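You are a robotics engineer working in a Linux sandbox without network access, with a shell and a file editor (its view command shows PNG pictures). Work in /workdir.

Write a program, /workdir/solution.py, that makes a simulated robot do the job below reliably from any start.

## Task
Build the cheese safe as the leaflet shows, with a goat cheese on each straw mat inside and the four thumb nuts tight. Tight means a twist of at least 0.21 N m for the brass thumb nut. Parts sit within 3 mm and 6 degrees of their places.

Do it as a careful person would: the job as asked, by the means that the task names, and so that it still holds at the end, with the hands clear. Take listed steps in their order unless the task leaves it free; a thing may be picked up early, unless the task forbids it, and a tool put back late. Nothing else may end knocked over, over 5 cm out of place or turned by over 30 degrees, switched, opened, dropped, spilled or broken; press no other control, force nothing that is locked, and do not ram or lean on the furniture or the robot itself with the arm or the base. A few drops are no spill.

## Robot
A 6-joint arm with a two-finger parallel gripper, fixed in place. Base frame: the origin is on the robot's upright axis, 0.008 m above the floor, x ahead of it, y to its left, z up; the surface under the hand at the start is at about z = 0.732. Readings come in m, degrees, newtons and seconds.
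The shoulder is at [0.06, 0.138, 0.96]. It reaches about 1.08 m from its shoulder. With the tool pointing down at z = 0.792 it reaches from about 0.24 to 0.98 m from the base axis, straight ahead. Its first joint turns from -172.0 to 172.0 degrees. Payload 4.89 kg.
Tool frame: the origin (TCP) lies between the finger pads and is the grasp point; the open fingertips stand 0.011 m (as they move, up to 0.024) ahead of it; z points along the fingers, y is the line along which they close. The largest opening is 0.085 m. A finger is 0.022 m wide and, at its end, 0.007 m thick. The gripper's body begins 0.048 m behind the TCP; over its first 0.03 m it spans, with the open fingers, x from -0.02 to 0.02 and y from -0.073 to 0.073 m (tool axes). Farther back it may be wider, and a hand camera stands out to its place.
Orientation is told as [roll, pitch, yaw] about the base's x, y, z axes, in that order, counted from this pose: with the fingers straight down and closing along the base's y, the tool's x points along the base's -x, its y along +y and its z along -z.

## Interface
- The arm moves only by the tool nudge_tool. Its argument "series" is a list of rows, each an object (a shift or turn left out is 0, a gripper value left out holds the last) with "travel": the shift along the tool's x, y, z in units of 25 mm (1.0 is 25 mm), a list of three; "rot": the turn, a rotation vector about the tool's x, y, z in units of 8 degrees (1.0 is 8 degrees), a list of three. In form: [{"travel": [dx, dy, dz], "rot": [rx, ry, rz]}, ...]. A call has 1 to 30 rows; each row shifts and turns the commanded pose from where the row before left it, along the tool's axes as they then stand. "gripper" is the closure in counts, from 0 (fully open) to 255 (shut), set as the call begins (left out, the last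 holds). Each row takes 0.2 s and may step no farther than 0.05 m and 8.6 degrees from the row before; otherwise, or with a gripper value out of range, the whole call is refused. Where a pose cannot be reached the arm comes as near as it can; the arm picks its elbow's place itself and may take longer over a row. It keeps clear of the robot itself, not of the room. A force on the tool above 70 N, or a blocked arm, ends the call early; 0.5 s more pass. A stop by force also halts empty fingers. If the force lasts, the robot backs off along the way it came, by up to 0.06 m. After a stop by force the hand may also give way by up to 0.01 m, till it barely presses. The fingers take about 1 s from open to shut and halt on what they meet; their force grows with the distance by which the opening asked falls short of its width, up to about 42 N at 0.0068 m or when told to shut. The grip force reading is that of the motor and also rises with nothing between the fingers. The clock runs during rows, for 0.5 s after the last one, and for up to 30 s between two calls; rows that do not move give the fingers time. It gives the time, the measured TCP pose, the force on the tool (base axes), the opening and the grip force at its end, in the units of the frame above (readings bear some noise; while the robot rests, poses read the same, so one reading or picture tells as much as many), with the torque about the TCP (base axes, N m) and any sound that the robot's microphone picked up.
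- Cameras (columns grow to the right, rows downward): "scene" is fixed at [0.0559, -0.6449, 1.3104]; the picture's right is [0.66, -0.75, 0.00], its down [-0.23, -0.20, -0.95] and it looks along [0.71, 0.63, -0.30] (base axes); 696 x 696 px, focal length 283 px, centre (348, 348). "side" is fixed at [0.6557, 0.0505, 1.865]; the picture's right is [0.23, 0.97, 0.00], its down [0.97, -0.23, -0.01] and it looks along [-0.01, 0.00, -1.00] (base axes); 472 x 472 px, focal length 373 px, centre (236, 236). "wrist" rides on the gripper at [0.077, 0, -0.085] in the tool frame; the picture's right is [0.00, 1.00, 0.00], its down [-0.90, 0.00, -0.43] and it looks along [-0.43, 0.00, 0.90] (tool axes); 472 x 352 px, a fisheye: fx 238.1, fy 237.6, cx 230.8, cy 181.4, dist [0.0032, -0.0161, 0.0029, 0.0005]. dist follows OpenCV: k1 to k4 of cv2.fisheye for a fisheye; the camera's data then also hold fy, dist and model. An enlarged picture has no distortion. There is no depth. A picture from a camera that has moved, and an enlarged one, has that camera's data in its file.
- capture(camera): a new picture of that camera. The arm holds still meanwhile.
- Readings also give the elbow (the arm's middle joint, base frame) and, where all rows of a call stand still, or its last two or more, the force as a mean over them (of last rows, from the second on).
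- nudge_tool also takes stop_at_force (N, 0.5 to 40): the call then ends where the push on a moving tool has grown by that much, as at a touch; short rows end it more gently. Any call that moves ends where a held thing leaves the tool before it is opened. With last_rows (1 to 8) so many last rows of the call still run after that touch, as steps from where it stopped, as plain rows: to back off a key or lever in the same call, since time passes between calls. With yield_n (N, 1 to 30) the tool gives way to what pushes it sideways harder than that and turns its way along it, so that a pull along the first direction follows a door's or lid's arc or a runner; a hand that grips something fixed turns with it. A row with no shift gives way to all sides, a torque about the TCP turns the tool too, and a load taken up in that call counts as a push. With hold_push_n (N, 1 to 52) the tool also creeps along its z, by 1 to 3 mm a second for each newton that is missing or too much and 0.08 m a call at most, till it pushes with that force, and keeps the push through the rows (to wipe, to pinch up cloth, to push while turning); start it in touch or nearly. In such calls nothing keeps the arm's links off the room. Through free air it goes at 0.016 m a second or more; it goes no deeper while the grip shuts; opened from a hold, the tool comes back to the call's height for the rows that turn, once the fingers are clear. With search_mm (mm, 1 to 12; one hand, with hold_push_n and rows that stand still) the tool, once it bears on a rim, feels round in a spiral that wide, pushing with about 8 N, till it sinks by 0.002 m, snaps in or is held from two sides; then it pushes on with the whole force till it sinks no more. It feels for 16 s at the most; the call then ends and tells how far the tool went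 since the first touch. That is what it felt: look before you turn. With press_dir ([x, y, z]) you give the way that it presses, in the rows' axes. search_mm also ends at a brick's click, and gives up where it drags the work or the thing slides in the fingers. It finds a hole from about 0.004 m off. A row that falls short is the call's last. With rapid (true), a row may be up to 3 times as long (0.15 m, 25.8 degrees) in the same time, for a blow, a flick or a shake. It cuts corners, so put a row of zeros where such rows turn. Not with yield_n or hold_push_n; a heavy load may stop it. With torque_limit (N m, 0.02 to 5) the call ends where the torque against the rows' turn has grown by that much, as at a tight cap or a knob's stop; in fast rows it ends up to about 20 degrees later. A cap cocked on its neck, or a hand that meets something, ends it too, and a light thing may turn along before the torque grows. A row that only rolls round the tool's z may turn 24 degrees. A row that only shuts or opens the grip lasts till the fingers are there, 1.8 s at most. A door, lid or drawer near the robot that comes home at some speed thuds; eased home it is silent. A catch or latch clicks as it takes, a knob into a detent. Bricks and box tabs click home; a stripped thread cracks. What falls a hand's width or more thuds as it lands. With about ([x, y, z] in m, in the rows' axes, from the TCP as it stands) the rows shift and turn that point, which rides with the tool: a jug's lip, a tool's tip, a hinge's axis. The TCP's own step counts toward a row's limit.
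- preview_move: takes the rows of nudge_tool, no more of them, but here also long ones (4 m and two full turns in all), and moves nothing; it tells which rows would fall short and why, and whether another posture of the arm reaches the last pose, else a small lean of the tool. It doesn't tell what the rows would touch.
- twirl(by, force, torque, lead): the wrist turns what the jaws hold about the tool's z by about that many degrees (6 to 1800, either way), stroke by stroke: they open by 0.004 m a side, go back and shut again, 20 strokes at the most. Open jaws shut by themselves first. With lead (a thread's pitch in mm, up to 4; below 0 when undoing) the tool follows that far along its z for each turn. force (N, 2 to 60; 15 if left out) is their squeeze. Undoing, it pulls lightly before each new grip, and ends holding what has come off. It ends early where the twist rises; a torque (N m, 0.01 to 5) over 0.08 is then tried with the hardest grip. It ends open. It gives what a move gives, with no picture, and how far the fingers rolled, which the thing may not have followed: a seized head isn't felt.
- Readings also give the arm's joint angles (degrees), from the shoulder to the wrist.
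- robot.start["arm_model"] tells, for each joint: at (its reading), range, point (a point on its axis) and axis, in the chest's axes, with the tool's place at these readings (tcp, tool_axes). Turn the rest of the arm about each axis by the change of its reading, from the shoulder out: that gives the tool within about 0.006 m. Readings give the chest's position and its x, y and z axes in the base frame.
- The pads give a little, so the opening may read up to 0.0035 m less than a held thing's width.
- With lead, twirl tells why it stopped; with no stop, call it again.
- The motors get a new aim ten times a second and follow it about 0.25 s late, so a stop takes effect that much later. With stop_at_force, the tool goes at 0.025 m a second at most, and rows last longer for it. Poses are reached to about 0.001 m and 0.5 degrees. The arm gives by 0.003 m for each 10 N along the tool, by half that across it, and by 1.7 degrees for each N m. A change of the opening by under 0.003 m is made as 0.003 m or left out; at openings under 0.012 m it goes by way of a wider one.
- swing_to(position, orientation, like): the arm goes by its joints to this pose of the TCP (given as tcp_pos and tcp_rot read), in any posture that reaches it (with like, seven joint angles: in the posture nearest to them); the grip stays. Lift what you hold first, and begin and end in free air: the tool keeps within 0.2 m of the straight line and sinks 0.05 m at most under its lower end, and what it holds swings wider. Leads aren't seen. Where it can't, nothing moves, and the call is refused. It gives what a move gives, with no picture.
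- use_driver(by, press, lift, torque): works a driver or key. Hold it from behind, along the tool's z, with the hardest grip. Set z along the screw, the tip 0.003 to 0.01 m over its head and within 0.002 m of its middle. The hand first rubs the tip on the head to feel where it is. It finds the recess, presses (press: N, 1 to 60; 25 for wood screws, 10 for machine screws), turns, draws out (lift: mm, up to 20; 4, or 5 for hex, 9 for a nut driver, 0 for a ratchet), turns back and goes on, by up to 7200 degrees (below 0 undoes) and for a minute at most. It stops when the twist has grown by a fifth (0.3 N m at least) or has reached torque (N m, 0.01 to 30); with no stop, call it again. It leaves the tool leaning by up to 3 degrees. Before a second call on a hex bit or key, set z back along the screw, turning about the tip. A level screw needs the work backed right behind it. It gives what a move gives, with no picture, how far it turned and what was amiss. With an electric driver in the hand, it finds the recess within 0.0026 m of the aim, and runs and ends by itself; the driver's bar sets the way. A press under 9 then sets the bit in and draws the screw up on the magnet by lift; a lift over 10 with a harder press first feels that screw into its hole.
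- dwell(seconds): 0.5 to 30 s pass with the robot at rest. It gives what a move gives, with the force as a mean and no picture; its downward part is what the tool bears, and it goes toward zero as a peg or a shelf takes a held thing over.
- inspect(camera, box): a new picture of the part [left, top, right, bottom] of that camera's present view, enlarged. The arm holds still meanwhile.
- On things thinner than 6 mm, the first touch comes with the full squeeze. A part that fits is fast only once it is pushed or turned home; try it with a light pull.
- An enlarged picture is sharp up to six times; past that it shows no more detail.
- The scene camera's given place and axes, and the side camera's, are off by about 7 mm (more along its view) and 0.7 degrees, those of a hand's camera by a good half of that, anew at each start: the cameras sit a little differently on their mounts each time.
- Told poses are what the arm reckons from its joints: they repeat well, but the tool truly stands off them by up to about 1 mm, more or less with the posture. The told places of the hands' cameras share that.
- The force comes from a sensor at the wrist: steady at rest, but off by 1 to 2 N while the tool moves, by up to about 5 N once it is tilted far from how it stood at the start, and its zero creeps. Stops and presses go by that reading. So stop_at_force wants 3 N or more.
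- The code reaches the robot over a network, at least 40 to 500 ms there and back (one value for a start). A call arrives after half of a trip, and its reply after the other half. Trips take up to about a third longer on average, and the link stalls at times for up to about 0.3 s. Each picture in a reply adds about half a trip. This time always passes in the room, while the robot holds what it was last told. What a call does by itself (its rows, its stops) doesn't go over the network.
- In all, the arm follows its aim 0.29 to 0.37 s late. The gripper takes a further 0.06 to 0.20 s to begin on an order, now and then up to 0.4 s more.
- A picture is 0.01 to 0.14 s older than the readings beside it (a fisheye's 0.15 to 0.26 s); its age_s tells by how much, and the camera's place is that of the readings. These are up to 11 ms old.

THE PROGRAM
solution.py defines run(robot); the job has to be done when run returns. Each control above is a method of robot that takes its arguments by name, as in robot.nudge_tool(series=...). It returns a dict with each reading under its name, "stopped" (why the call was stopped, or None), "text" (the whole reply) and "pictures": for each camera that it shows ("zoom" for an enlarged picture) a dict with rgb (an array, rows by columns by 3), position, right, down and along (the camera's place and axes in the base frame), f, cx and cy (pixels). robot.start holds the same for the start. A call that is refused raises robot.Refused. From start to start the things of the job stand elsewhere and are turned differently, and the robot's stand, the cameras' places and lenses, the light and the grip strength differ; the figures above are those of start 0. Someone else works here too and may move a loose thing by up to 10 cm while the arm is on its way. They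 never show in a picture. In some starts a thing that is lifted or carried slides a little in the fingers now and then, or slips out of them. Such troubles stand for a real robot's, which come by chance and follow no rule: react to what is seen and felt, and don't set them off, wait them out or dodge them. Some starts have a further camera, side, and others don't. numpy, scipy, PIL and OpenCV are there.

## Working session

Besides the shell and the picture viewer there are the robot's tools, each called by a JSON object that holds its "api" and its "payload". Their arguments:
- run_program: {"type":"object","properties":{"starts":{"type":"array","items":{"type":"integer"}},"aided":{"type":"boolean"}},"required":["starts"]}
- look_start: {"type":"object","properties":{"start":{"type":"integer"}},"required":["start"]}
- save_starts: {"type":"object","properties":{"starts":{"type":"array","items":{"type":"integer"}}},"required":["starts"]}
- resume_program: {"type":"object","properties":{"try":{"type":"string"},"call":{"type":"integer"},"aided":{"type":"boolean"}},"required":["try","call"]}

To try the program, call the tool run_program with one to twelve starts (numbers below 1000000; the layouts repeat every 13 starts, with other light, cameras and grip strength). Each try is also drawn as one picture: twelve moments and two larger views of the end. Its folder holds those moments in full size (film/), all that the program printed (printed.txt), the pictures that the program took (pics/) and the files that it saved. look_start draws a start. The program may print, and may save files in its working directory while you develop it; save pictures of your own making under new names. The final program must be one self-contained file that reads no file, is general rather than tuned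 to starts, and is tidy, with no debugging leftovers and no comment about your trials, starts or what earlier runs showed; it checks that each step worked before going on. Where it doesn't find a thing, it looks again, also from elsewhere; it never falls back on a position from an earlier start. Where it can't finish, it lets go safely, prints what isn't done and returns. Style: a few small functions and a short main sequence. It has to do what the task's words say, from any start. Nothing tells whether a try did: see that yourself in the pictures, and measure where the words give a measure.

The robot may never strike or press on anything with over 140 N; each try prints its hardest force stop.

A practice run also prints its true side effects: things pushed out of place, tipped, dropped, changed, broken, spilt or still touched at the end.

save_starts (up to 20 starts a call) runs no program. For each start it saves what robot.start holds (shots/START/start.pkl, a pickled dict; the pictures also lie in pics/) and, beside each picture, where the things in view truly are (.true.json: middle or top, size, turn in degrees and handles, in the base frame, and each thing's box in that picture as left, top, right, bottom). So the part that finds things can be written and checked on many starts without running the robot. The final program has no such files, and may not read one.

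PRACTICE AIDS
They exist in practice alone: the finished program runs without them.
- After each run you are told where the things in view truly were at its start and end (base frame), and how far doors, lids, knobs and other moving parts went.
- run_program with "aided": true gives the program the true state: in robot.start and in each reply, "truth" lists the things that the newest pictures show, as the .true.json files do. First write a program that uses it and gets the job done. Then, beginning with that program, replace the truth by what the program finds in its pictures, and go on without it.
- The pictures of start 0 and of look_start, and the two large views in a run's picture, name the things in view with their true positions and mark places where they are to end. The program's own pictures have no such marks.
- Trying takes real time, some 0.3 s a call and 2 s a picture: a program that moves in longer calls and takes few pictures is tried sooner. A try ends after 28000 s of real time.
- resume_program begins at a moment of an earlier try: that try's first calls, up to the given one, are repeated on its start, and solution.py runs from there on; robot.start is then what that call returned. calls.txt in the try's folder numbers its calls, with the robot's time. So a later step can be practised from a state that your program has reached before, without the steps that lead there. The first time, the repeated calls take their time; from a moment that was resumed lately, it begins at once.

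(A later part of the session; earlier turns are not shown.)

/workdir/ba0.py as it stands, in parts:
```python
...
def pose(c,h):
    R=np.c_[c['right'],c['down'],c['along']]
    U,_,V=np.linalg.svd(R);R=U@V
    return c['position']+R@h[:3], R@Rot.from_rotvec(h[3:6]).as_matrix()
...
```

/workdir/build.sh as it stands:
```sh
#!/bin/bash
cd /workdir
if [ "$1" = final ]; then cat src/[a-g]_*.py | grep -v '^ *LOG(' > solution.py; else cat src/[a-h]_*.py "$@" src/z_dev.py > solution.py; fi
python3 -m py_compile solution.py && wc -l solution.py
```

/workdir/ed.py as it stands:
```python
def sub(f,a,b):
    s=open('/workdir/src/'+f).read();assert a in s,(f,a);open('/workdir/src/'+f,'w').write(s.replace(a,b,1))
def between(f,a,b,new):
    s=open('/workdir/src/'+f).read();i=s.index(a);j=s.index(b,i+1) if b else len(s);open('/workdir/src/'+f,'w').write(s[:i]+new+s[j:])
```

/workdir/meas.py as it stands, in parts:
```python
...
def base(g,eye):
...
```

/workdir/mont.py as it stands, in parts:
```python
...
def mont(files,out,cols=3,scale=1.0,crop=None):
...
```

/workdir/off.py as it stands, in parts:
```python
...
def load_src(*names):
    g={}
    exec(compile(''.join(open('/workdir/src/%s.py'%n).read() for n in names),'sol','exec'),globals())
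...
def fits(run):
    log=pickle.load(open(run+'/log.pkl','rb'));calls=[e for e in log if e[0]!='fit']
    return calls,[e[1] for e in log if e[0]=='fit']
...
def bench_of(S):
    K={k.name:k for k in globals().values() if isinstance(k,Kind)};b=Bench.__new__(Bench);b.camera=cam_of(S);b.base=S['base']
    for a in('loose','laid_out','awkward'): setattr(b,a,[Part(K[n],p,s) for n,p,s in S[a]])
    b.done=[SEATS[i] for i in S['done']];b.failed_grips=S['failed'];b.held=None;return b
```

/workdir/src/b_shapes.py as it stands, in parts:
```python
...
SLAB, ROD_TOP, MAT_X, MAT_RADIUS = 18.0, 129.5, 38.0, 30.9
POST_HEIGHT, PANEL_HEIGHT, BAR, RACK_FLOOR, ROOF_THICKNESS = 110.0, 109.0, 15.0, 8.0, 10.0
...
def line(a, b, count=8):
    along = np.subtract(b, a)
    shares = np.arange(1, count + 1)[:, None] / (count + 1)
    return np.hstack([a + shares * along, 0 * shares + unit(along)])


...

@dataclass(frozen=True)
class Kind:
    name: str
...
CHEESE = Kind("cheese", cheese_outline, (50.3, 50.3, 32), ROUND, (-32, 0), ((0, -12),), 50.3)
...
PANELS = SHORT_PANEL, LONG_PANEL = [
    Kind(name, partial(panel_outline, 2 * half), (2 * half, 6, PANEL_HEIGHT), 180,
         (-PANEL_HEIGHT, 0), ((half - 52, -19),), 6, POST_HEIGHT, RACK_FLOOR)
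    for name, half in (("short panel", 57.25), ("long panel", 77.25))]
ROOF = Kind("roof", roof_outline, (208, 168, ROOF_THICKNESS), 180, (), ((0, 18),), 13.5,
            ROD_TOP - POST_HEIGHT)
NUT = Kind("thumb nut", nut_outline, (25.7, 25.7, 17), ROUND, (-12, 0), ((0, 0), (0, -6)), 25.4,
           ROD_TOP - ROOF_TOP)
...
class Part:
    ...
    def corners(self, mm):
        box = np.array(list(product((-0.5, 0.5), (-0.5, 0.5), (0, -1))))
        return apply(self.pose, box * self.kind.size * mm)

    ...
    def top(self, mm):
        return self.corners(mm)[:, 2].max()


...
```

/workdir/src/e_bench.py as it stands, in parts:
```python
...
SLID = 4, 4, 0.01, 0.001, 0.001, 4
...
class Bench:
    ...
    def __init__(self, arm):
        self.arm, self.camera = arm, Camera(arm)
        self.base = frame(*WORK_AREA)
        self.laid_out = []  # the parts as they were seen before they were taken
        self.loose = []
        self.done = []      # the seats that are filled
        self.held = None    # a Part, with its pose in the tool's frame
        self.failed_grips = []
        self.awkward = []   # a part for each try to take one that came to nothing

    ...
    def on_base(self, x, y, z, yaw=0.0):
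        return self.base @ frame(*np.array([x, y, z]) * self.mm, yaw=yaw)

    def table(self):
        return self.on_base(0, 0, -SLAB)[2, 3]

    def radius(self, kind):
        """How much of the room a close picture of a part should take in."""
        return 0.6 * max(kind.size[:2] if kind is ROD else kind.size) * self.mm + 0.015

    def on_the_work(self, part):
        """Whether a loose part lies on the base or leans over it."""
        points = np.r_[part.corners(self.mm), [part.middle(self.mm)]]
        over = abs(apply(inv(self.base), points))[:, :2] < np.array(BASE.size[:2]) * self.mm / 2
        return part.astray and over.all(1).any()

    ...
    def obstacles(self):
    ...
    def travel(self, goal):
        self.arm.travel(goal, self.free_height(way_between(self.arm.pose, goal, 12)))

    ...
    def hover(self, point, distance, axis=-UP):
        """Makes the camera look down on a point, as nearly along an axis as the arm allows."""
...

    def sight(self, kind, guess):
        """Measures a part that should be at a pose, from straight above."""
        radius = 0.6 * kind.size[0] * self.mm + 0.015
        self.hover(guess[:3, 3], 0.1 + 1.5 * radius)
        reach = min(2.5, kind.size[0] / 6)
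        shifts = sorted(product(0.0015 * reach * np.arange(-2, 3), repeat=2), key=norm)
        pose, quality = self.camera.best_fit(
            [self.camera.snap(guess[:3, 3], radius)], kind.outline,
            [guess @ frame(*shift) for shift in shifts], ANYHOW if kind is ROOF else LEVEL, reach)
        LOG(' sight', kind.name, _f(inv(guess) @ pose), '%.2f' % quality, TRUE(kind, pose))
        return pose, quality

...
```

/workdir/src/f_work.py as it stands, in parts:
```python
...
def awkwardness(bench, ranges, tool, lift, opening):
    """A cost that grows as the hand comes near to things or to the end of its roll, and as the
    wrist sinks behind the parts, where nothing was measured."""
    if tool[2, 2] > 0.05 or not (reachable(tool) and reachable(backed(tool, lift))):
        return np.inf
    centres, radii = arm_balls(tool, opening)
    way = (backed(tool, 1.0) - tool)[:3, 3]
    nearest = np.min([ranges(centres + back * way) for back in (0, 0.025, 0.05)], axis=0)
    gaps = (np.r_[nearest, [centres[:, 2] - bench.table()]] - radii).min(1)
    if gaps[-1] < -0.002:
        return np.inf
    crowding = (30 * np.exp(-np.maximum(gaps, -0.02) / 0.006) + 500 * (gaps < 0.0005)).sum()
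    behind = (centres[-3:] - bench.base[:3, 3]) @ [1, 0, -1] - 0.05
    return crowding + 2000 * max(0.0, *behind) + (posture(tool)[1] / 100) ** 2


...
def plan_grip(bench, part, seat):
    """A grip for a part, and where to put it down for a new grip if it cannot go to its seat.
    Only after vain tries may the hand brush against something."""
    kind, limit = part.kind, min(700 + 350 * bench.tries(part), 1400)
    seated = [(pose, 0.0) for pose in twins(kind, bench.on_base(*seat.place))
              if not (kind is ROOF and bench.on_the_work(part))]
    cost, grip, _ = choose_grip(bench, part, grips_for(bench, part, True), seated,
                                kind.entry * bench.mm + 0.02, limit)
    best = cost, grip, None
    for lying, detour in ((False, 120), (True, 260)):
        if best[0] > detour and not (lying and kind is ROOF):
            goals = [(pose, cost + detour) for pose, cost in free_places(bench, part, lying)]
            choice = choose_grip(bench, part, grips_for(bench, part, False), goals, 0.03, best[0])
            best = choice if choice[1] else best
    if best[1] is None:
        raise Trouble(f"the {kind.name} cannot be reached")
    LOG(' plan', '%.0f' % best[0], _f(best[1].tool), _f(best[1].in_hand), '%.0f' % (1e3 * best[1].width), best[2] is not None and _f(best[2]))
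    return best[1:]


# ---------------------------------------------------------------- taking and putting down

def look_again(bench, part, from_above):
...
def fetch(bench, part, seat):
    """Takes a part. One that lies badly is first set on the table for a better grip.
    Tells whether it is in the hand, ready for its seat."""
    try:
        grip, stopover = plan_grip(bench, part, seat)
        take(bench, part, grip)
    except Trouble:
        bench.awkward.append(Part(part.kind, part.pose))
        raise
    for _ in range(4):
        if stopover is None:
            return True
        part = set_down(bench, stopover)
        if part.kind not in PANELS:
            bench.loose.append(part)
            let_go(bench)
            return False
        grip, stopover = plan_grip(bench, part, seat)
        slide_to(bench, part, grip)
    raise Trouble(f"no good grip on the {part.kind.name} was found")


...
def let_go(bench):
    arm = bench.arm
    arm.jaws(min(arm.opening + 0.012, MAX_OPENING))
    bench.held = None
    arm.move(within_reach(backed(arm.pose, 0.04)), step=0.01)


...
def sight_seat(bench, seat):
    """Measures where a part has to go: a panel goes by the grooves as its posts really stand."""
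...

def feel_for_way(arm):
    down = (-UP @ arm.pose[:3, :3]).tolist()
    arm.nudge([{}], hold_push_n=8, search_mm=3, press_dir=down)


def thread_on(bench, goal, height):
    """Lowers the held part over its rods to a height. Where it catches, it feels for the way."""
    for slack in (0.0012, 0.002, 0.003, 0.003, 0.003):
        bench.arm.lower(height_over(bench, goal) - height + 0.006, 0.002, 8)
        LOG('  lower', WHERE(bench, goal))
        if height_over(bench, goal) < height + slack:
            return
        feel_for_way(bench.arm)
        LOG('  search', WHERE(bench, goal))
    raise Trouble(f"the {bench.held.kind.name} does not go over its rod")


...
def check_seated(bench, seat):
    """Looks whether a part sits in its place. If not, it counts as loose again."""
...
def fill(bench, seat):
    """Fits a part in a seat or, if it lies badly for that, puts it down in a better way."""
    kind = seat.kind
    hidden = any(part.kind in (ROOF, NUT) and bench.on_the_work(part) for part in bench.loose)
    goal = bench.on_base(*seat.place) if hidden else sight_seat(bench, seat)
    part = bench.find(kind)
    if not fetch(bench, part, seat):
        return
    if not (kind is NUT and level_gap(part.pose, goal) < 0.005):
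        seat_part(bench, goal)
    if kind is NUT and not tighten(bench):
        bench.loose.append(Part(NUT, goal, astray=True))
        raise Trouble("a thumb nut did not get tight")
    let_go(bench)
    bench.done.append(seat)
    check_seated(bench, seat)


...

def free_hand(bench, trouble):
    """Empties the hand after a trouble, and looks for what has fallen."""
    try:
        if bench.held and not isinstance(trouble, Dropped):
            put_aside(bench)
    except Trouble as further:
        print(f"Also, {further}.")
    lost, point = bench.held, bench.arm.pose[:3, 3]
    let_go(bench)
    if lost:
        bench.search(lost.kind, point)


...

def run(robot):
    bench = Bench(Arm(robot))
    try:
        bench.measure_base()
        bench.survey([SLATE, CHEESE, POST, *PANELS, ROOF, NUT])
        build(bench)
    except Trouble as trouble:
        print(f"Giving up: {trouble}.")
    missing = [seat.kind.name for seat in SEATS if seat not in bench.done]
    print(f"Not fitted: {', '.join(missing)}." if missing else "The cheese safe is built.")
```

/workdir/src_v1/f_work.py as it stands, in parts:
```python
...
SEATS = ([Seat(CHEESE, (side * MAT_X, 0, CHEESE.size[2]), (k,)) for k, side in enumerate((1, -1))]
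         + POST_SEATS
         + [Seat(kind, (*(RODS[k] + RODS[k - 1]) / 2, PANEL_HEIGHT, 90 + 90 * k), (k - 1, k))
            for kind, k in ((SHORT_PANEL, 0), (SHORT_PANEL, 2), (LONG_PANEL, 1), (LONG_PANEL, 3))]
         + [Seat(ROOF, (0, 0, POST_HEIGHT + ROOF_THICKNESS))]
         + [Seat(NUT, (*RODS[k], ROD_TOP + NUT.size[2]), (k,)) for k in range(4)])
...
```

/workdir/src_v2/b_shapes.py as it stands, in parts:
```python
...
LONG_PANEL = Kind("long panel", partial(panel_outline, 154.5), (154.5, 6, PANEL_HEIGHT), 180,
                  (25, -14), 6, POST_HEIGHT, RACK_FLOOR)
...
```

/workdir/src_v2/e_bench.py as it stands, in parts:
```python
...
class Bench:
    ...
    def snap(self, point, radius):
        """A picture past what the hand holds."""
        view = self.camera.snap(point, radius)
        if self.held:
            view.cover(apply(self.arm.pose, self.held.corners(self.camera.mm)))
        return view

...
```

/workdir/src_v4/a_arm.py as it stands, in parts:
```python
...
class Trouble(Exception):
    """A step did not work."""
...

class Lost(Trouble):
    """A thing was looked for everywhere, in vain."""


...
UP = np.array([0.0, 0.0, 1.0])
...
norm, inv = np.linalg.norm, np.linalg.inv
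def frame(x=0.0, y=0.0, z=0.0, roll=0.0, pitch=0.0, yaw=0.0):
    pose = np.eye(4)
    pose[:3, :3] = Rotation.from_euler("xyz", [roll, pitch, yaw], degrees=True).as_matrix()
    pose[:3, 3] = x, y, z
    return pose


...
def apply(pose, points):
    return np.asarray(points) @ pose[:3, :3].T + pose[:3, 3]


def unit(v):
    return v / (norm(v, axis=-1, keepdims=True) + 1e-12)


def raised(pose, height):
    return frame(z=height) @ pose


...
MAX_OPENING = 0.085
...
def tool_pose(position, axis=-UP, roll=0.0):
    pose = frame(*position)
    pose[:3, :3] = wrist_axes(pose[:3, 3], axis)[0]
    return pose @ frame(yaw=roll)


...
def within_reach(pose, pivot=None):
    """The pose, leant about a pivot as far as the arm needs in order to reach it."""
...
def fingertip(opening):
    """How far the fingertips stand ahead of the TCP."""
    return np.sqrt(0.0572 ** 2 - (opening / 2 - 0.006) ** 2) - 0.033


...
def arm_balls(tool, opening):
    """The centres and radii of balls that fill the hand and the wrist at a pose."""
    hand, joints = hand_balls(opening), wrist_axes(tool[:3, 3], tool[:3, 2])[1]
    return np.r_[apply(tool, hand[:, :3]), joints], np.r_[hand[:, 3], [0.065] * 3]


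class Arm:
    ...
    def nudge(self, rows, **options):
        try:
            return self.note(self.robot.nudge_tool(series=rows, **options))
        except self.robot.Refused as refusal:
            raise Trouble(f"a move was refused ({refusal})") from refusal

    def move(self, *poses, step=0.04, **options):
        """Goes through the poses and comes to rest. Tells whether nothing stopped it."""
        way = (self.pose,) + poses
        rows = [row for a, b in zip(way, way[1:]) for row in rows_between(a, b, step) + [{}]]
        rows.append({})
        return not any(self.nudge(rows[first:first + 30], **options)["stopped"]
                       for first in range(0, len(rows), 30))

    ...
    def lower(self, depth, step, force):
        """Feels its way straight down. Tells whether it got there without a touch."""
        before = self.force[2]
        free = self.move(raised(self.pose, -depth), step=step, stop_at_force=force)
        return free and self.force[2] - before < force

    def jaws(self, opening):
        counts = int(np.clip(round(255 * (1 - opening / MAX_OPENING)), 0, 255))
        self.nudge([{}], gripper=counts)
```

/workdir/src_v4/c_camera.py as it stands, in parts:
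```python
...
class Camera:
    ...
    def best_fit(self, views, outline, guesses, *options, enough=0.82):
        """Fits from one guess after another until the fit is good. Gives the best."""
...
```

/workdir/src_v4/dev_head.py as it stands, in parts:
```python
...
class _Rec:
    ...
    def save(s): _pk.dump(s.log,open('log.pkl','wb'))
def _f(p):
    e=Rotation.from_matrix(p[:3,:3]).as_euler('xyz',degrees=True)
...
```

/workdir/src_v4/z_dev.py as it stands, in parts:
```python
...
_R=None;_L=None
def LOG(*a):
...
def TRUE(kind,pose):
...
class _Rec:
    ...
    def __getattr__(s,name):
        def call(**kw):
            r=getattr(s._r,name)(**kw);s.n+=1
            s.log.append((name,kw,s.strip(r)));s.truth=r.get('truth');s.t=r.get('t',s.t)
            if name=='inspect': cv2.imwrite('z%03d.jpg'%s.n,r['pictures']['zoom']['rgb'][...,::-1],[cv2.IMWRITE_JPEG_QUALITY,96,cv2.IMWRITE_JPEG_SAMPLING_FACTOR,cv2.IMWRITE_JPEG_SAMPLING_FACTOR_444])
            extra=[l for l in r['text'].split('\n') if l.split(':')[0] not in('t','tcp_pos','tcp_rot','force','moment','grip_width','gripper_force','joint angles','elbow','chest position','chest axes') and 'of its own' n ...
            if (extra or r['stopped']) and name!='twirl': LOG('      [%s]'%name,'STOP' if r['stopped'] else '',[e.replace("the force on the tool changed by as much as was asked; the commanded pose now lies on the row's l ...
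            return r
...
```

```bash
cd /workdir && python3 - <<'E'
from ed import *
between('f_work.py','def free_hand(','def run(','''def attempt(step, *arguments):
    """Runs a step. Gives the trouble that it met, if there may be a way round it."""
    try:
        step(*arguments)
    except Lost:
        raise
    except Trouble as trouble:
        print(f"Trying again: {trouble}.")
        LOG('TROUBLE', trouble, _R.at)
        return trouble
    return None


def recover(bench, trouble):
    """Empties the hand after a trouble, and looks for what has fallen."""
    for _ in range(3):
        if bench.held and not isinstance(trouble, Dropped):
            trouble = attempt(put_aside, bench)
    fallen, point = bench.held, bench.arm.pose[:3, 3]
    attempt(let_go, bench)
    if fallen:
        bench.unchecked = [seat for seat in bench.done if seat.kind is CHEESE]
        attempt(bench.search, fallen.kind, point)


def build(bench):
    """Fills the seats in the leaflet's order."""
    tried = []
    while seat := next((seat for seat in SEATS if seat not in bench.done), None):
        if tried.count(seat) == 12:
            raise Trouble(f"the {seat.kind.name} could not be fitted")
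        tried.append(seat)
        if trouble := attempt(fill, bench, seat):
            recover(bench, trouble)


''')
sub('f_work.py','''    arm.jaws(min(arm.opening + 0.012, MAX_OPENING))
    bench.held = None
''','''    bench.held = None
    arm.jaws(min(arm.opening + 0.012, MAX_OPENING))
''')
sub('f_work.py','''    kind = seat.kind
    hidden = any(part.kind in (ROOF, NUT) and bench.on_the_work(part) for part in bench.loose)
    goal = bench.on_base(*seat.place) if hidden else sight_seat(bench, seat)
''','''    kind, in_the_way = seat.kind, {part.kind for part in bench.loose if bench.on_the_work(part)}
    while bench.unchecked and kind is not NUT and not in_the_way:
        check_seated(bench, bench.unchecked.pop())
    goal = bench.on_base(*seat.place) if in_the_way & {ROOF, NUT} else sight_seat(bench, seat)
''')
sub('e_bench.py','''        self.held = None    #''','''        self.unchecked = []     # those of them that a falling part may have upset
        self.held = None    #''')
sub('z_dev.py',"s.t=r.get('t',s.t)\n","s.t=r.get('t',s.t)\n            if 'tcp_pos' in r: s.at='(%.1f %.1f %.1f | %.1f %.1f %.1f)'%(*np.array(r['tcp_pos'])*1e3,*r['tcp_rot'])\n")
E
./build.sh; ls shots; python3 - <<'E'
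import glob,sys
sys.path.insert(0,'/workdir')
from mont import mont
F=[f for s in range(13) for f in glob.glob('/workdir/shots/%d/pics/000_side.png'%s)]
print(len(F));mont(F[:12],'/workdir/pics/m.png',4,0.72)
E
```

```text
1639 solution.py
0
1
10
100
101
102
103
11
12
13
14
15
2
22
26
3
35
4
5
6
7
8
9
13
```

View /workdir/pics/m.png

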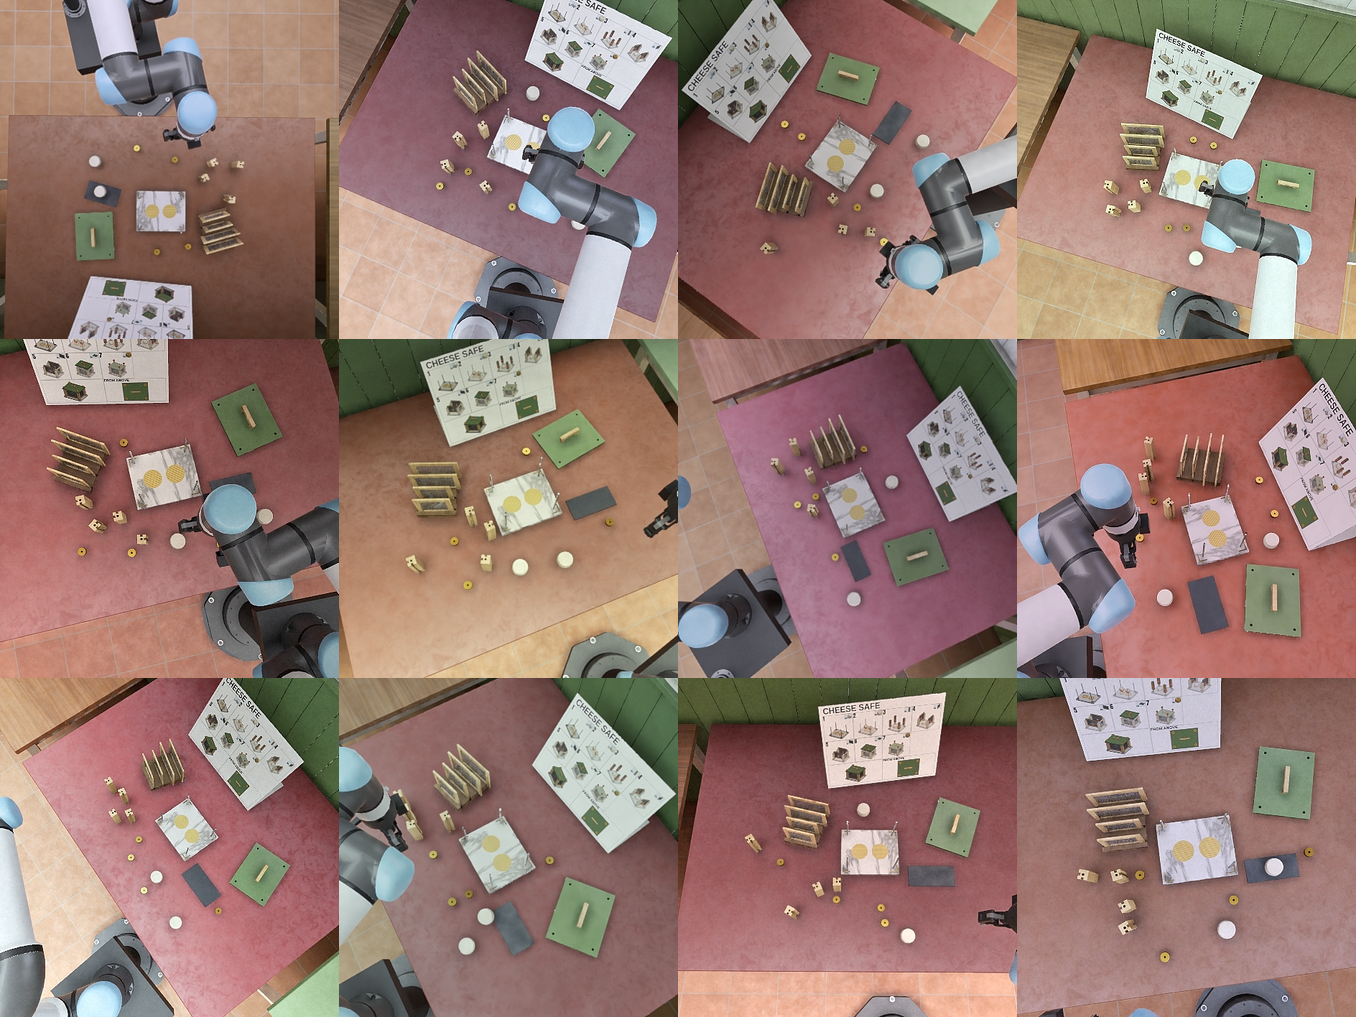

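```bash
cd /workdir && python3 - <<'E'
from ed import *
sub('b_shapes.py','''@dataclass(frozen=True)
class Kind''','''def rim_outline(_eye):
    """A stretch of the table's edge."""
    return line([0, -150, 0], [0, 150, 0], 60)


@dataclass(frozen=True)
class Kind''')
sub('e_bench.py','''        self.laid_out = []''','''        self.rim = None     # a frame on the table's near edge, with x toward the parts
        self.laid_out = []''')
sub('e_bench.py','''    def radius(self, kind):''','''    def table_ranges(self, points):
        """How far some points are from the table."""
        beyond = 0.0 if self.rim is None else -apply(inv(self.rim), points)[:, 0]
        return np.hypot(np.maximum(beyond, 0), np.maximum(points[:, 2] - self.table(), 0))

    def radius(self, kind):''')
sub('e_bench.py','''    def sight(self, kind, guess):''','''    def find_rim(self):
        """Finds the table's near edge: the first long line that lies level with the table."""
        point, views = self.on_base(0, 0, -SLAB)[:3, 3] + [-0.38, 0.2, 0.0], []
        for lean in (0.45, 0.1):
            self.hover(point, 0.35, unit(np.array([-lean, 0.0, -1.0])))
            views.append(self.camera.snap(point, 0.2))
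        guesses = [frame(x) @ frame(*point, yaw=yaw) for x in np.arange(0.18, -0.18, -0.015)
                   for yaw in range(-20, 21, 5)]
        pose, quality = self.camera.best_fit(views, rim_outline, guesses, SLID, 12)
        LOG(' rim', _f(pose), quality)
        if quality < 0.5:
            raise Trouble("the table's edge is not to be seen")
        self.rim = pose

    def sight(self, kind, guess):''')
sub('f_work.py','[centres[:, 2] - bench.table()]','[bench.table_ranges(centres)]')
sub('f_work.py','''# ---------------------------------------------------------------- taking and putting down
''','''# ---------------------------------------------------------------- a panel that lies flat

def way_to_rim(bench, part, tool):
    """Level shifts that bring a panel, and the hand on it, past all things to the table's edge."""
    size, middle = np.array(part.kind.size) * bench.mm, part.middle(bench.mm)
    face = np.array(list(product(np.linspace(-0.5, 0.5, 7), [0], np.linspace(0, -1, 6)))) * size
    centres, radii = arm_balls(tool, MAX_OPENING)
    centres, radii = np.r_[centres, apply(part.pose, face)], np.r_[radii, np.zeros(len(face))]
    (x, y, _), (depth, side, _) = apply(inv(bench.rim), [middle, bench.base[:3, 3]])
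    xs = np.arange(0.022, max(x + 0.04, depth + 0.16), 0.015)
    ys = np.arange(min(y, side - 0.45), max(y, side + 0.48), 0.015)
    shifts = np.dstack(np.meshgrid(xs - x, ys - y, [0.0], indexing="ij")) @ bench.rim[:3, :3].T
    ranges = bench.ranges(but=part)
    toll = 1 + np.array([[40 * np.exp(-(ranges(centres + shift) - radii).clip(0) / 0.004).sum()
                          for shift in row] for row in shifts])
    to_go = np.full(toll.shape, np.inf)
    to_go[0] = 5 * toll[0] + 3000 * (norm((middle + shifts[0])[:, :2], axis=1) - 0.6) ** 2
    for _ in range(3 * sum(toll.shape)):
        to_go = np.minimum(to_go, ndimage.minimum_filter(to_go, 3) + toll)
    cells = [(np.argmin(abs(xs - x)), np.argmin(abs(ys - y)))]
    while len(set(cells)) == len(cells):
        near = np.add(cells[-1], list(product((0, -1, 1), repeat=2))).clip(0, np.add(toll.shape, -1))
        cells.append(min(map(tuple, near), key=to_go.item))
    return [shifts[cell] for cell in cells[1:-1]]


def drag_to_rim(bench, part):
    """Draws a flat panel by its frame until it juts out over the table, or whatever it lies on."""
    arm, ranges = bench.arm, bench.ranges(but=part)
    face = part.pose @ frame(z=-PANEL_HEIGHT * bench.mm / 2, roll=90 * np.sign(part.pose[2, 1]))
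    presses = {(yaw, lean): face @ frame(z=-0.003, pitch=lean, yaw=yaw)
               @ frame(z=-fingertip(MAX_OPENING)) for yaw in range(0, 360, 45) for lean in (0, 20, -20, 40, -40)}
    tool = presses[min(presses, key=lambda way: abs(way[1]) + 30 * bool(way[0] % 180) + awkwardness(
        bench, ranges, raised(presses[way], 0.01), 0.03, MAX_OPENING))]
    if bench.rim is None:
        bench.find_rim()
    shifts = way_to_rim(bench, part, tool)[:4 if part.top(bench.mm) > bench.table() + 0.01 else None]
    LOG(' drag', _f(tool), np.round(np.array(shifts)[::3, :2] * 1e3).tolist())
    arm.jaws(MAX_OPENING)
    bench.travel(raised(tool, 0.025))
    if arm.lower(0.035, 0.001, 4):
        raise Trouble(f"the {part.kind.name} is not where it seemed")
    arm.move(*[frame(*shift) @ arm.pose for shift in shifts], step=0.008, **arm.pressing(6))
    LOG(' dragged', _f(arm.pose), arm.force, TRUE(part.kind, arm.pose))
    part.pose = frame(*(arm.pose - tool)[:2, 3]) @ part.pose
    let_go(bench)


# ---------------------------------------------------------------- taking and putting down
''')
sub('a_arm.py','''    def jaws(self''','''    def pressing(self, force):
        """The options of a move that bears straight down all along."""
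        return {"hold_push_n": force, "press_dir": (-UP @ self.pose[:3, :3]).tolist()}

    def jaws(self''')
between('f_work.py','def feel_for_way','def thread_on','')
sub('f_work.py','        feel_for_way(bench.arm)\n','        bench.arm.nudge([{}], search_mm=3, **bench.arm.pressing(8))\n')
sub('a_arm.py','''class Lost(''','''class OutOfReach(Trouble):
    """A part lies so that the fingers cannot get round it."""


class Lost(''')
sub('f_work.py','raise Trouble(f"the {kind.name} cannot be reached")','raise OutOfReach(f"the {kind.name} cannot be gripped as it lies")')
sub('f_work.py','''    except Trouble:
        bench.awkward.append(Part(part.kind, part.pose))
        raise
''','''    except Trouble as trouble:
        bench.awkward.append(Part(part.kind, part.pose))
        if isinstance(trouble, OutOfReach) and part.kind in PANELS and abs(part.pose[2, 1]) > 0.9:
            drag_to_rim(bench, part)
        raise
''')
E
cat src/x_state.py | cut -c1-250; cat mkres.py | head -40; ./build.sh src/x_state.py
```

```text
import base64 as _b,zlib as _z,pickle as _p
_STATES=_p.loads(_z.decompress(_b.b64decode(b'eJytl3s81Fkfx11mXFLkktVKpJJb0tKuyBxL5TLYsBGxmhszGUZjpsHiUWyoadX66bFy2W48XZdESHOK5BqlFJJYd826Z7u4PL+ZSc/u69nXvGZfr84fM3POfM7vvM/nfM/5nl88Jn2PmpSwBCABiKEjGLV+H3di4d+OoHSdUqTszk5HMLayST6Q0UKJRQy5GCIhgoJwNcPY
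def run(robot):
    pos,S,first=min(_STATES,key=lambda s:norm(np.subtract(s[0],robot.start['tcp_pos'])))
    LOG('resumed',pos,robot.start['tcp_pos']);robot.log[0][2]['first']=first
    lens=dict(first['pictures']['wrist'],rgb=np.ones((352,472,3)));robot.start.setdefault('pictures',{})['wrist']=lens;robot.log[0][2]['pictures']['wrist']=first['pictures']['wrist']
    if 'tcp_pos' not in robot.start or 'grip_width' not in robot.start: robot.start.update({k:v for k,v in robot.dwell(seconds=0.5).items() if k!='pictures'})
    b=Bench(Arm(robot));b.camera.on_tool=inv(frame(*first['tcp_pos'],*first['tcp_rot'])@FINGERS_DOWN)@camera_frame(lens)
    K={k.name:k for k in globals().values() if isinstance(k,Kind)};b.camera.mm=S['mm'];b.camera.mount=S['mount'];b.base=S['base']
    for a in('loose','laid_out','awkward'): setattr(b,a,[Part(K[n],p,s) for n,p,s in S[a]])
    b.done=[_ALL[i] for i in S['done']];b.failed_grips=S['failed']
    try: globals().get('_after',build)(b)
    except Trouble as t: print('Giving up',t)
    print('done',len(b.done))
# usage: mkres.py run:callno ...  -> src/x_state.py ; run() then continues the build from the recorded state
exec(open('off.py').read());import base64,zlib
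S=[]
for a in sys.argv[1:]:
    r,n=a.split(':');calls,FS=fits('runs/'+r);F=[F for F in FS if 'state' in F and F['n']<=int(n)][-1]
    rep=[c[2] for c in calls[:F['n']+1] if 'tcp_pos' in c[2]][-1];w=dict(calls[0][2]['pictures']['wrist']);
    S.append((rep['tcp_pos'],F['state'],calls[0][2].get('first',{k:calls[0][2][k] for k in('tcp_pos','tcp_rot','pictures')})));print(r,'resume at call',F['n'],F['who'],len(F['state']['done']))
open('src/x_state.py','w').write('''
import base64 as _b,zlib as _z,pickle as _p
_STATES=_p.loads(_z.decompress(_b.b64decode(%r)))
def run(robot):
    pos,S,first=min(_STATES,key=lambda s:norm(np.subtract(s[0],robot.start['tcp_pos'])))
    LOG('resumed',pos,robot.start['tcp_pos']);robot.log[0][2]['first']=first
    lens=dict(first['pictures']['wrist'],rgb=np.ones((352,472,3)));robot.start.setdefault('pictures',{})['wrist']=lens;robot.log[0][2]['pictures']['wrist']=first['pictures']['wrist']
    if 'tcp_pos' not in robot.start or 'grip_width' not in robot.start: robot.start.update({k:v for k,v in robot.dwell(seconds=0.5).items() if k!='pictures'})
    b=Bench(Arm(robot));b.camera.on_tool=inv(frame(*first['tcp_pos'],*first['tcp_rot'])@FINGERS_DOWN)@camera_frame(lens)
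    K={k.name:k for k in globals().values() if isinstance(k,Kind)};b.camera.mm=S['mm'];b.camera.mount=S['mount'];b.base=S['base']
    for a in('loose','laid_out','awkward'): setattr(b,a,[Part(K[n],p,s) for n,p,s in S[a]])
    b.done=[_ALL[i] for i in S['done']];b.failed_grips=S['failed']
    try: globals().get('_after',build)(b)
    except Trouble as t: print('Giving up',t)
    print('done',len(b.done))
'''%base64.b64encode(zlib.compress(pickle.dumps(S))))
1732 solution.py
```

```bash
cd /workdir && cat > src/x_one.py <<'E'
def _after(b):
    SEATS[len(b.done)+1:]=[];build(b)
E
./build.sh src/x_state.py src/x_one.py
```

```text
1734 solution.py
```

{"api": "resume_program", "payload": {"try": "026_start1", "call": 456, "aided": true}}

```text
start 1: the program ran to its end; ended at 2150 s after 378 calls; force stops 0; side effects: none; picture: runs/035_start1/film.png
truly, at the start (base frame, m): grooved post middle [0.496, 0.201, 0.798], turned -133.0 degrees; grooved post middle [0.701, 0.247, 0.798], turned -44.0 degrees; grooved post middle [0.649, 0.325, 0.798], turned 151.0 degrees; grooved post middle [0.547, 0.348, 0.798], turned 116.0 degrees; short mesh panel middle [0.824, 0.337, 0.806], turned -129.0 degrees; short mesh panel middle [0.857, 0.31, 0.806], turned -129.0 degrees; long mesh panel middle [0.89, 0.284, 0.806], turned -129.0 degrees; long mesh panel middle [0.923, 0.257, 0.806], turned -129.0 degrees; round goat cheese middle [0.89, 0.094, 0.759], turned 94.0 degrees; round goat cheese middle [0.433, -0.142, 0.759], turned -67.0 degrees; cheese safe roof middle [0.742, -0.191, 0.763], turned 152.0 degrees; brass thumb nut middle [0.478, 0.373, 0.751], turned 109.0 degrees; brass thumb nut middle [0.548, 0.281, 0.751], turned -64.0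 degrees; brass thumb nut middle [0.801, 0.029, 0.751], turned -78.0 degrees; brass thumb nut middle [0.448, 0.1, 0.751], turned 158.0 degrees; cheese slate middle [0.545, -0.093, 0.746], turned -103.0 degrees
truly, at the end (base frame, m): grooved post middle [0.631, 0.196, 0.817], turned -103.0 degrees; grooved post middle [0.759, 0.166, 0.817], turned 171.0 degrees; grooved post middle [0.721, -0.002, 0.817], turned 77.0 degrees; grooved post middle [0.593, 0.028, 0.817], turned -12.0 degrees; short mesh panel middle [0.694, 0.18, 0.816], turned 166.0 degrees; short mesh panel middle [0.657, 0.013, 0.816], turned 166.0 degrees; long mesh panel middle [1.022, 0.242, 0.746], turned 153.0 degrees; long mesh panel middle [0.936, 0.342, 0.806], turned -123.0 degrees; round goat cheese middle [0.667, 0.059, 0.777], turned 178.0 degrees; round goat cheese middle [0.685, 0.134, 0.777], turned -49.0 degrees; cheese safe roof middle [0.742, -0.191, 0.763], turned 152.0 degrees; brass thumb nut middle [0.478, 0.373, 0.751], turned 109.0 degrees; brass thumb nut middle [0.548, 0.281, 0.751], turned -64.0 degrees; brass thumb nut middle [0.801, 0.029, 0.751], turned -78.0 degrees; brass thumb nut middle [0.448, 0.1, 0.751], turned 158.0 degrees; panel stand middle [0.872, 0.354, 0.756], turned -123.0 degrees
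Trying again: a move was refused (row 19 steps farther than a row can; nothing moved).
Trying again: a move was refused (row 21 steps farther than a row can; nothing moved).
Trying again: a move was refused (row 1 steps farther than a row can; nothing moved).
Trying again: a move was refused (row 24 steps farther than a row can; nothing moved).
Trying again: a move was refused (row 29 steps farther than a row can; nothing moved).
Trying again: a move was refused (row 9 steps farther than a row can; nothing moved).
Trying again: a move was refused (row 9 steps farther than a row can; nothing moved).
Trying again: a move was refused (row 9 steps farther than a row can; nothing moved).
Trying again: a move was refused (row 9 steps farther than a row can; nothing moved).
Trying again: a move was refused (row 9 steps farther than a row can; nothing moved).
Trying again: a move was refused (row 9 steps farther than a row can; nothing moved).
Trying again: a move was refused (row 9 steps farther than a row can; nothing moved).
Giving up the long panel could not be fitted
done 8
```

```bash
cd /workdir; python3 rec.py '035_start1' 0 130 -v | grep -v -E 'sight|track|grooves' | cut -c1-330 | head -50
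```

```text
== 035_start1
0 resumed [0.9447, 0.0943, 0.9719] [0.9447, 0.0943, 0.9718]
0 fill long panel 8
16 examine long panel (879 47 745|-90 -0.2 154) 0.89 TRUE [904, 97, 746] yaw 154.0 tilt 90
20 rim (315 302 743|-0.0 0.0 -13.1) 0.9333333333333333
20 drag (903 96 759|-180 -0.2 154) [[19.0, 4.0], [44.0, 45.0], [54.0, 89.0], [64.0, 132.0], [75.0, 176.0], [85.0, 220.0], [95.0, 264.0], [90.0, 311.0], [57.0, 365.0], [23.0,
23 [nudge_tool] STOP ['stopped in row 30: force']
24 [nudge_tool] ['out of reach, approached as far as the arm can: row 28 (row 28: joint 3 at its end (1 is at the shoulder); short by 0.001 m and 0.0 degrees)']
25 [nudge_tool] ['out of reach, approached as far as the arm can: row 1 (row 1: joint 3 at its end (1 is at the shoulder); short by 0.007 m and 4.0 degrees)']
28 [nudge_tool] ['out of reach, approached as far as the arm can: row 27 (row 27: joint 3 at its end (1 is at the shoulder); short by 0.0 m and 0.0 degrees)']
29 [nudge_tool] ['out of reach, approached as far as the arm can: row 24 (row 24: joint 3 at its end (1 is at the shoulder); short by 0.0 m and 0.0 degrees)']
30 [nudge_tool] ['out of reach, approached as far as the arm can: row 24 (row 24: joint 3 at its end (1 is at the shoulder); short by 0.0 m and 0.0 degrees)']
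31 TROUBLE a move was refused (row 19 steps farther than a row can; nothing moved) (961 225 759|0.2 -1.0 -26)
33 fill long panel 8
49 examine long panel (881 47 743|-91 -0.8 155) 0.11 TRUE [947, 186, 746] yaw 170.0 tilt 90
57 fallen long panel ['0.67', '0.67', '0.66', '0.66', '0.66'] ['(956 239 747|-90 -1.4 -10.0)']
57 candidate (956 239 745|-90 -0.5 -9.7) 0.88
65 examine long panel (938 131 745|90 -0.1 -9.7) 0.88 TRUE [947, 186, 746] yaw 170.0 tilt 90
73 examine long panel (937 131 745|90 -0.1 -9.7) 0.90 TRUE [947, 186, 746] yaw 170.0 tilt 90
73 drag (947 185 759|-180 0.1 170) [[7.0, -15.0], [32.0, 26.0], [42.0, 69.0], [52.0, 113.0], [62.0, 157.0], [73.0, 201.0], [39.0, 255.0], [5.0, 309.0], [-32.0, 348.0], [-76.
76 [nudge_tool] STOP ['stopped in row 30: force']
76 TROUBLE a move was refused (row 21 steps farther than a row can; nothing moved) (947 185 759|-0.3 -0.1 -9.5)
78 fill long panel 8
94 examine long panel (937 131 745|90 -0.1 -9.7) 0.89 TRUE [947, 186, 746] yaw 170.0 tilt 90
94 drag (947 185 759|-180 0.1 170) [[7.0, -15.0], [32.0, 26.0], [42.0, 70.0], [52.0, 113.0], [63.0, 157.0], [73.0, 201.0], [39.0, 255.0], [5.0, 309.0], [-35.0, 334.0], [-79.
97 [nudge_tool] STOP ['stopped in row 29: force']
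98 [nudge_tool] ['out of reach, approached as far as the arm can: row 7 (row 7: joint 3 at its end (1 is at the shoulder); short by 0.002 m and 0.0 degrees)']
105 TROUBLE a move was refused (row 1 steps farther than a row can; nothing moved) (972 198 759|-0.2 -1.9 -9.5)
107 fill long panel 8
123 examine long panel (935 129 746|90 -0.1 -13.4) 0.77 TRUE [964, 180, 746] yaw 167.0 tilt 90
123 drag (948 183 760|-180 0.1 167) [[6.0, -12.0], [42.0, 10.0], [52.0, 54.0], [62.0, 98.0], [72.0, 141.0], [82.0, 185.0], [63.0, 236.0], [30.0, 290.0], [-4.0, 344.0], [-48.0
126 [nudge_tool] STOP ['stopped in row 30: force']
127 [nudge_tool] ['out of reach, approached as far as the arm can: row 9 (row 9: joint 3 at its end (1 is at the shoulder); short by 0.005 m and 3.0 degrees)']
```

View /workdir/runs/035_start1/film.png

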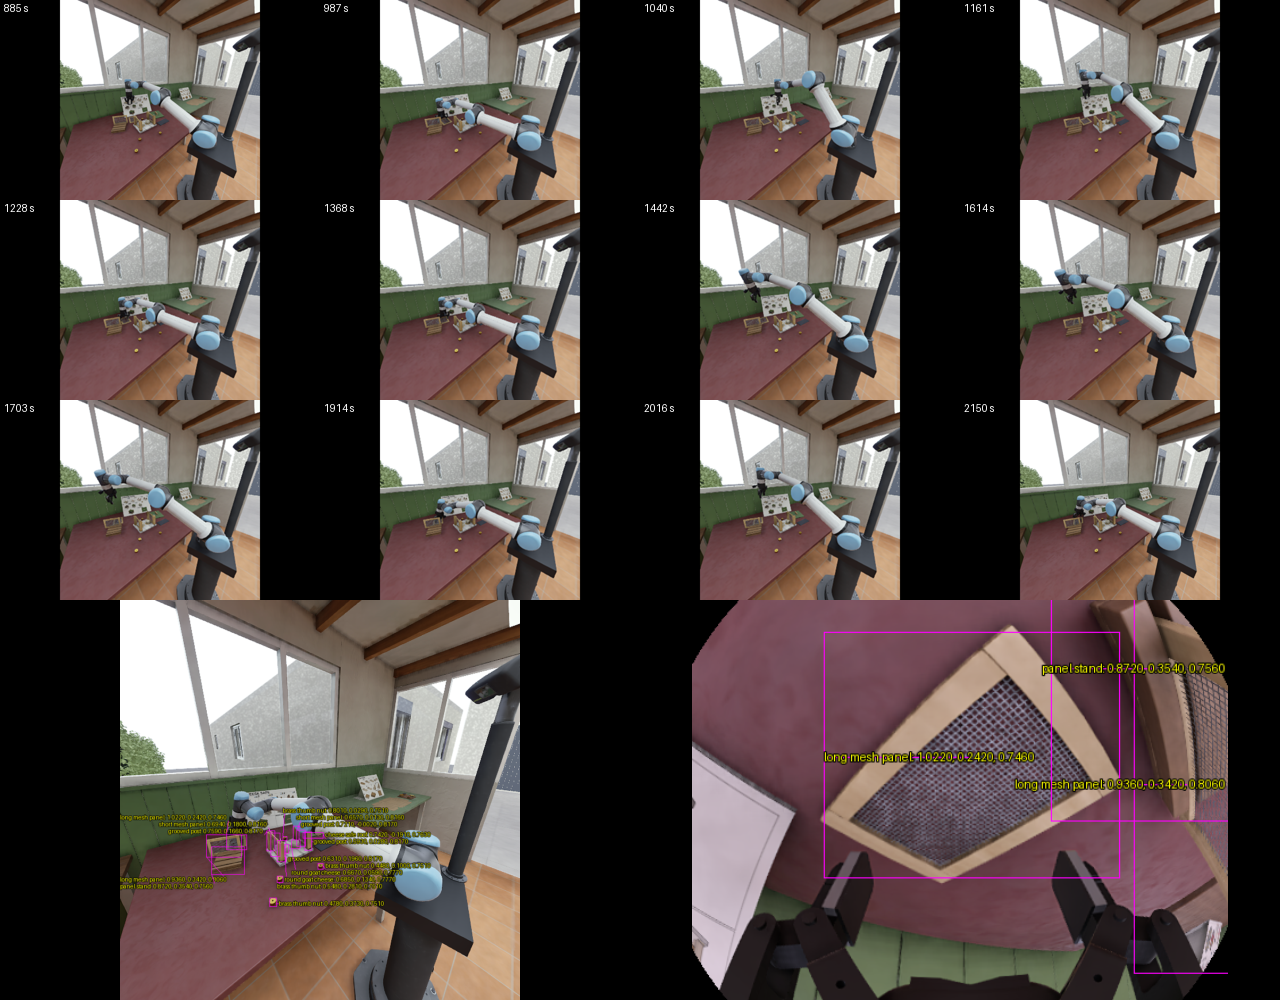

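```bash
cd /workdir && python3 - <<'E'
from ed import *
between('f_work.py','def way_to_rim','# ---------------------------------------------------------------- taking and','''def cheapest_way(toll, start):
    """The cost and the cells of the cheapest way through a grid to any cell of its first row."""
    to_go, cells = np.full(toll.shape, np.inf), [start]
    to_go[0] = 5 * toll[0]
    for _ in range(3 * sum(toll.shape)):
        to_go = np.minimum(to_go, ndimage.minimum_filter(to_go, 3) + toll)
    while len(set(cells)) == len(cells):
        near = np.add(cells[-1], list(product((0, -1, 1), repeat=toll.ndim)))
        cells.append(min(map(tuple, near.clip(0, np.add(toll.shape, -1))), key=to_go.item))
    return to_go[start], cells[:-1]


def way_to_rim(bench, part, tool):
    """The cost and the level motions that bring a panel, and the hand on it, to the table's edge:
    past all things and the leaflet behind them, and where the arm reaches well."""
    middle, ranges = part.middle(bench.mm), bench.ranges(but=part)
    (x, y, _), (depth, side, _) = apply(inv(bench.rim), [middle, bench.base[:3, 3]])
    grid = np.arange(0.022, depth + 0.3, 0.02), side + np.arange(-0.5, 0.5, 0.02), np.r_[-60:61:10]
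    shifts = np.dstack(np.meshgrid(grid[0] - x, grid[1] - y, [0.0], indexing="ij"))
    spots = middle + shifts @ bench.rim[:3, :3].T
    face = np.array(list(product(np.linspace(-0.5, 0.5, 7), [0], np.linspace(0, -1, 5))))
    centres, radii = arm_balls(tool, DRAG_OPENING)
    centres = np.r_[centres[radii > 0.015], apply(part.pose, face * part.kind.size * bench.mm)]
    radii, reach, tolls = np.r_[radii[radii > 0.015], 0 * face[:, 0]], norm(spots[..., :2], axis=2), []
    for turn in grid[2]:
        points = (spots[:, :, None] + apply(frame(yaw=turn), centres - middle)).reshape(-1, 3)
        behind, beside, _ = (apply(inv(bench.rim), points) - [depth, side, 0]).T
        gaps = np.r_[ranges(points) - radii, [np.maximum(0.26 - behind, abs(beside) - 0.28)]]
        crowding = np.exp(-gaps.clip(0) / 0.004).sum(0).reshape(*reach.shape, -1).sum(2)
        tolls.append(1 + abs(turn) / 200 + 40 * crowding + ((reach - 0.7) / 0.3) ** 16)
    toll = np.dstack(tolls)
    toll[0] += 600 * (reach[0, :, None] - 0.6) ** 2
    cost, cells = cheapest_way(toll, tuple(np.argmin(abs(a - b)) for a, b in zip(grid, (x, y, 0))))
    return cost, [frame(*spots[i, j], yaw=grid[2][k]) @ frame(*-middle) for i, j, k in cells]


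def drag_to_rim(bench, part):
    """Draws a flat panel along until it juts out over whatever it lies on. A long way is broken
    off before the edge, for another look."""
    arm, tip = bench.arm, part.middle(bench.mm) + 0.003 * UP
    if bench.rim is None:
        bench.find_rim()
    tools = [tool_pose(tip + fingertip(DRAG_OPENING) * UP, roll=roll) for roll in (0, 80, -80)]
    _, way, tool = min([(*way_to_rim(bench, part, tool), tool) for tool in tools],
                       key=lambda plan: plan[0])
    way = way[:3] if tip[2] > bench.table() + 0.012 else way[:max(8, len(way) - 4)]
    LOG(' drag', _f(tool), [_f(m @ frame(*tip)) for m in way[::-6]])
    arm.jaws(DRAG_OPENING)
    bench.travel(within_reach(raised(tool, 0.03), tip + 0.03 * UP))
    if arm.lower(0.04, 0.001, 4):
        raise Trouble(f"the {part.kind.name} is not where it seemed")
    for motion in way:
        pose = within_reach(motion @ tool, apply(motion, tip))
        arm.move(raised(pose, arm.pose[2, 3] - pose[2, 3]), step=0.006, **arm.pressing(6))
    LOG(' dragged', _f(arm.pose), arm.force, TRUE(part.kind, arm.pose))
    part.pose = way[-1] @ part.pose
    let_go(bench)


''')
sub('f_work.py','''a panel that lies flat

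''','''a panel that lies flat

DRAG_OPENING = 0.04


''')
E
cat > t_way.py <<'E'
exec(open('off.py').read());load_src('a_arm','b_shapes','c_camera','d_spot','e_bench','f_work')
LOG=print
r,n=sys.argv[1].split(':');calls,FS=fits('runs/'+r);F=[F for F in FS if F.get('who')=='plan' and F['n']<=int(n)][-1]
b=bench_of(F['state']);b.rim=frame(.315,.302,.743,yaw=-13.1)
part=[p for p in b.loose if p.astray][0]
P=[p for p in b.laid_out if p.kind in PANELS];print([_f(p.pose) for p in P],[(p.kind.name,_f(p.pose)) for p in b.loose])
if len(P)<4:
    q=Part(LONG_PANEL,frame(.923,.257,P[0].pose[2,3],yaw=-129));b.laid_out.append(q);b.loose.append(q)
im=np.full((800,1100,3),255,np.uint8);px=lambda p:np.int32(np.c_[650-1000*np.atleast_2d(p)[:,1],1100-1000*np.atleast_2d(p)[:,0]]*.9)
for o in b.obstacles(): cv2.polylines(im,[cv2.convexHull(px(o.corners(b.mm)))],True,(0,0,0),1)
tip=part.middle(b.mm)+.003*UP;R=[]
for roll in(0,80,-80):
    t=time.time();c,w=way_to_rim(b,part,tool_pose(tip+fingertip(.04)*UP,roll=roll));print(roll,c,len(w),time.time()-t);R.append((c,w))
for m in min(R,key=lambda r:r[0])[1]: cv2.polylines(im,[cv2.convexHull(px(apply(m,part.corners(b.mm))))],True,(255,0,0),1)
Image.fromarray(im).resize((825,600)).save('pics/m.png')
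E
python3 t_way.py 035_start1:16
```

```text
['(889.2 282.1 860.2 | -0.1 0.1 51.2)', '(856.1 308.9 860.5 | -0.1 0.0 51.2)', '(823.2 335.6 860.4 | -0.1 0.0 51.2)'] [('thumb nut', '(546.7 279.6 759.7 | 0.0 0.0 0.0)'), ('thumb nut', '(476.8 371.8 759.9 | -0.0 0.0 0.0)'), ('thumb nut', '(799.6 27.7 759.8 | 0.0 0.0 0.0)'), ('thumb nut', '(446.9 99.2 759.9 | 0.0 -0.0 0.0)'), ('cheese slate', '(544.0 -94.0 748.6 | 0.0 -0.0 77.1)'), ('roof', '(741.4 -191.9 752.3 | 0.0 -0.0 152.1)'), ('long panel', '(878.9 46.9 745.0 | -89.9 -0.2 153.9)')]Traceback (most recent call last):
  File "/workdir/t_way.py", line 13, in <module>
    t=time.time();c,w=way_to_rim(b,part,tool_pose(tip+fingertip(.04)*UP,roll=roll));print(roll,c,len(w),time.time()-t);R.append((c,w))
                      ~~~~~~~~~~^^^^^^^^^^^^^^^^^^^^^^^^^^^^^^^^^^^^^^^^^^^^^^^^^^^
  File "sol", line 1312, in way_to_rim
ValueError: operands could not be broadcast together with shapes (24,102000) (60,) 
```

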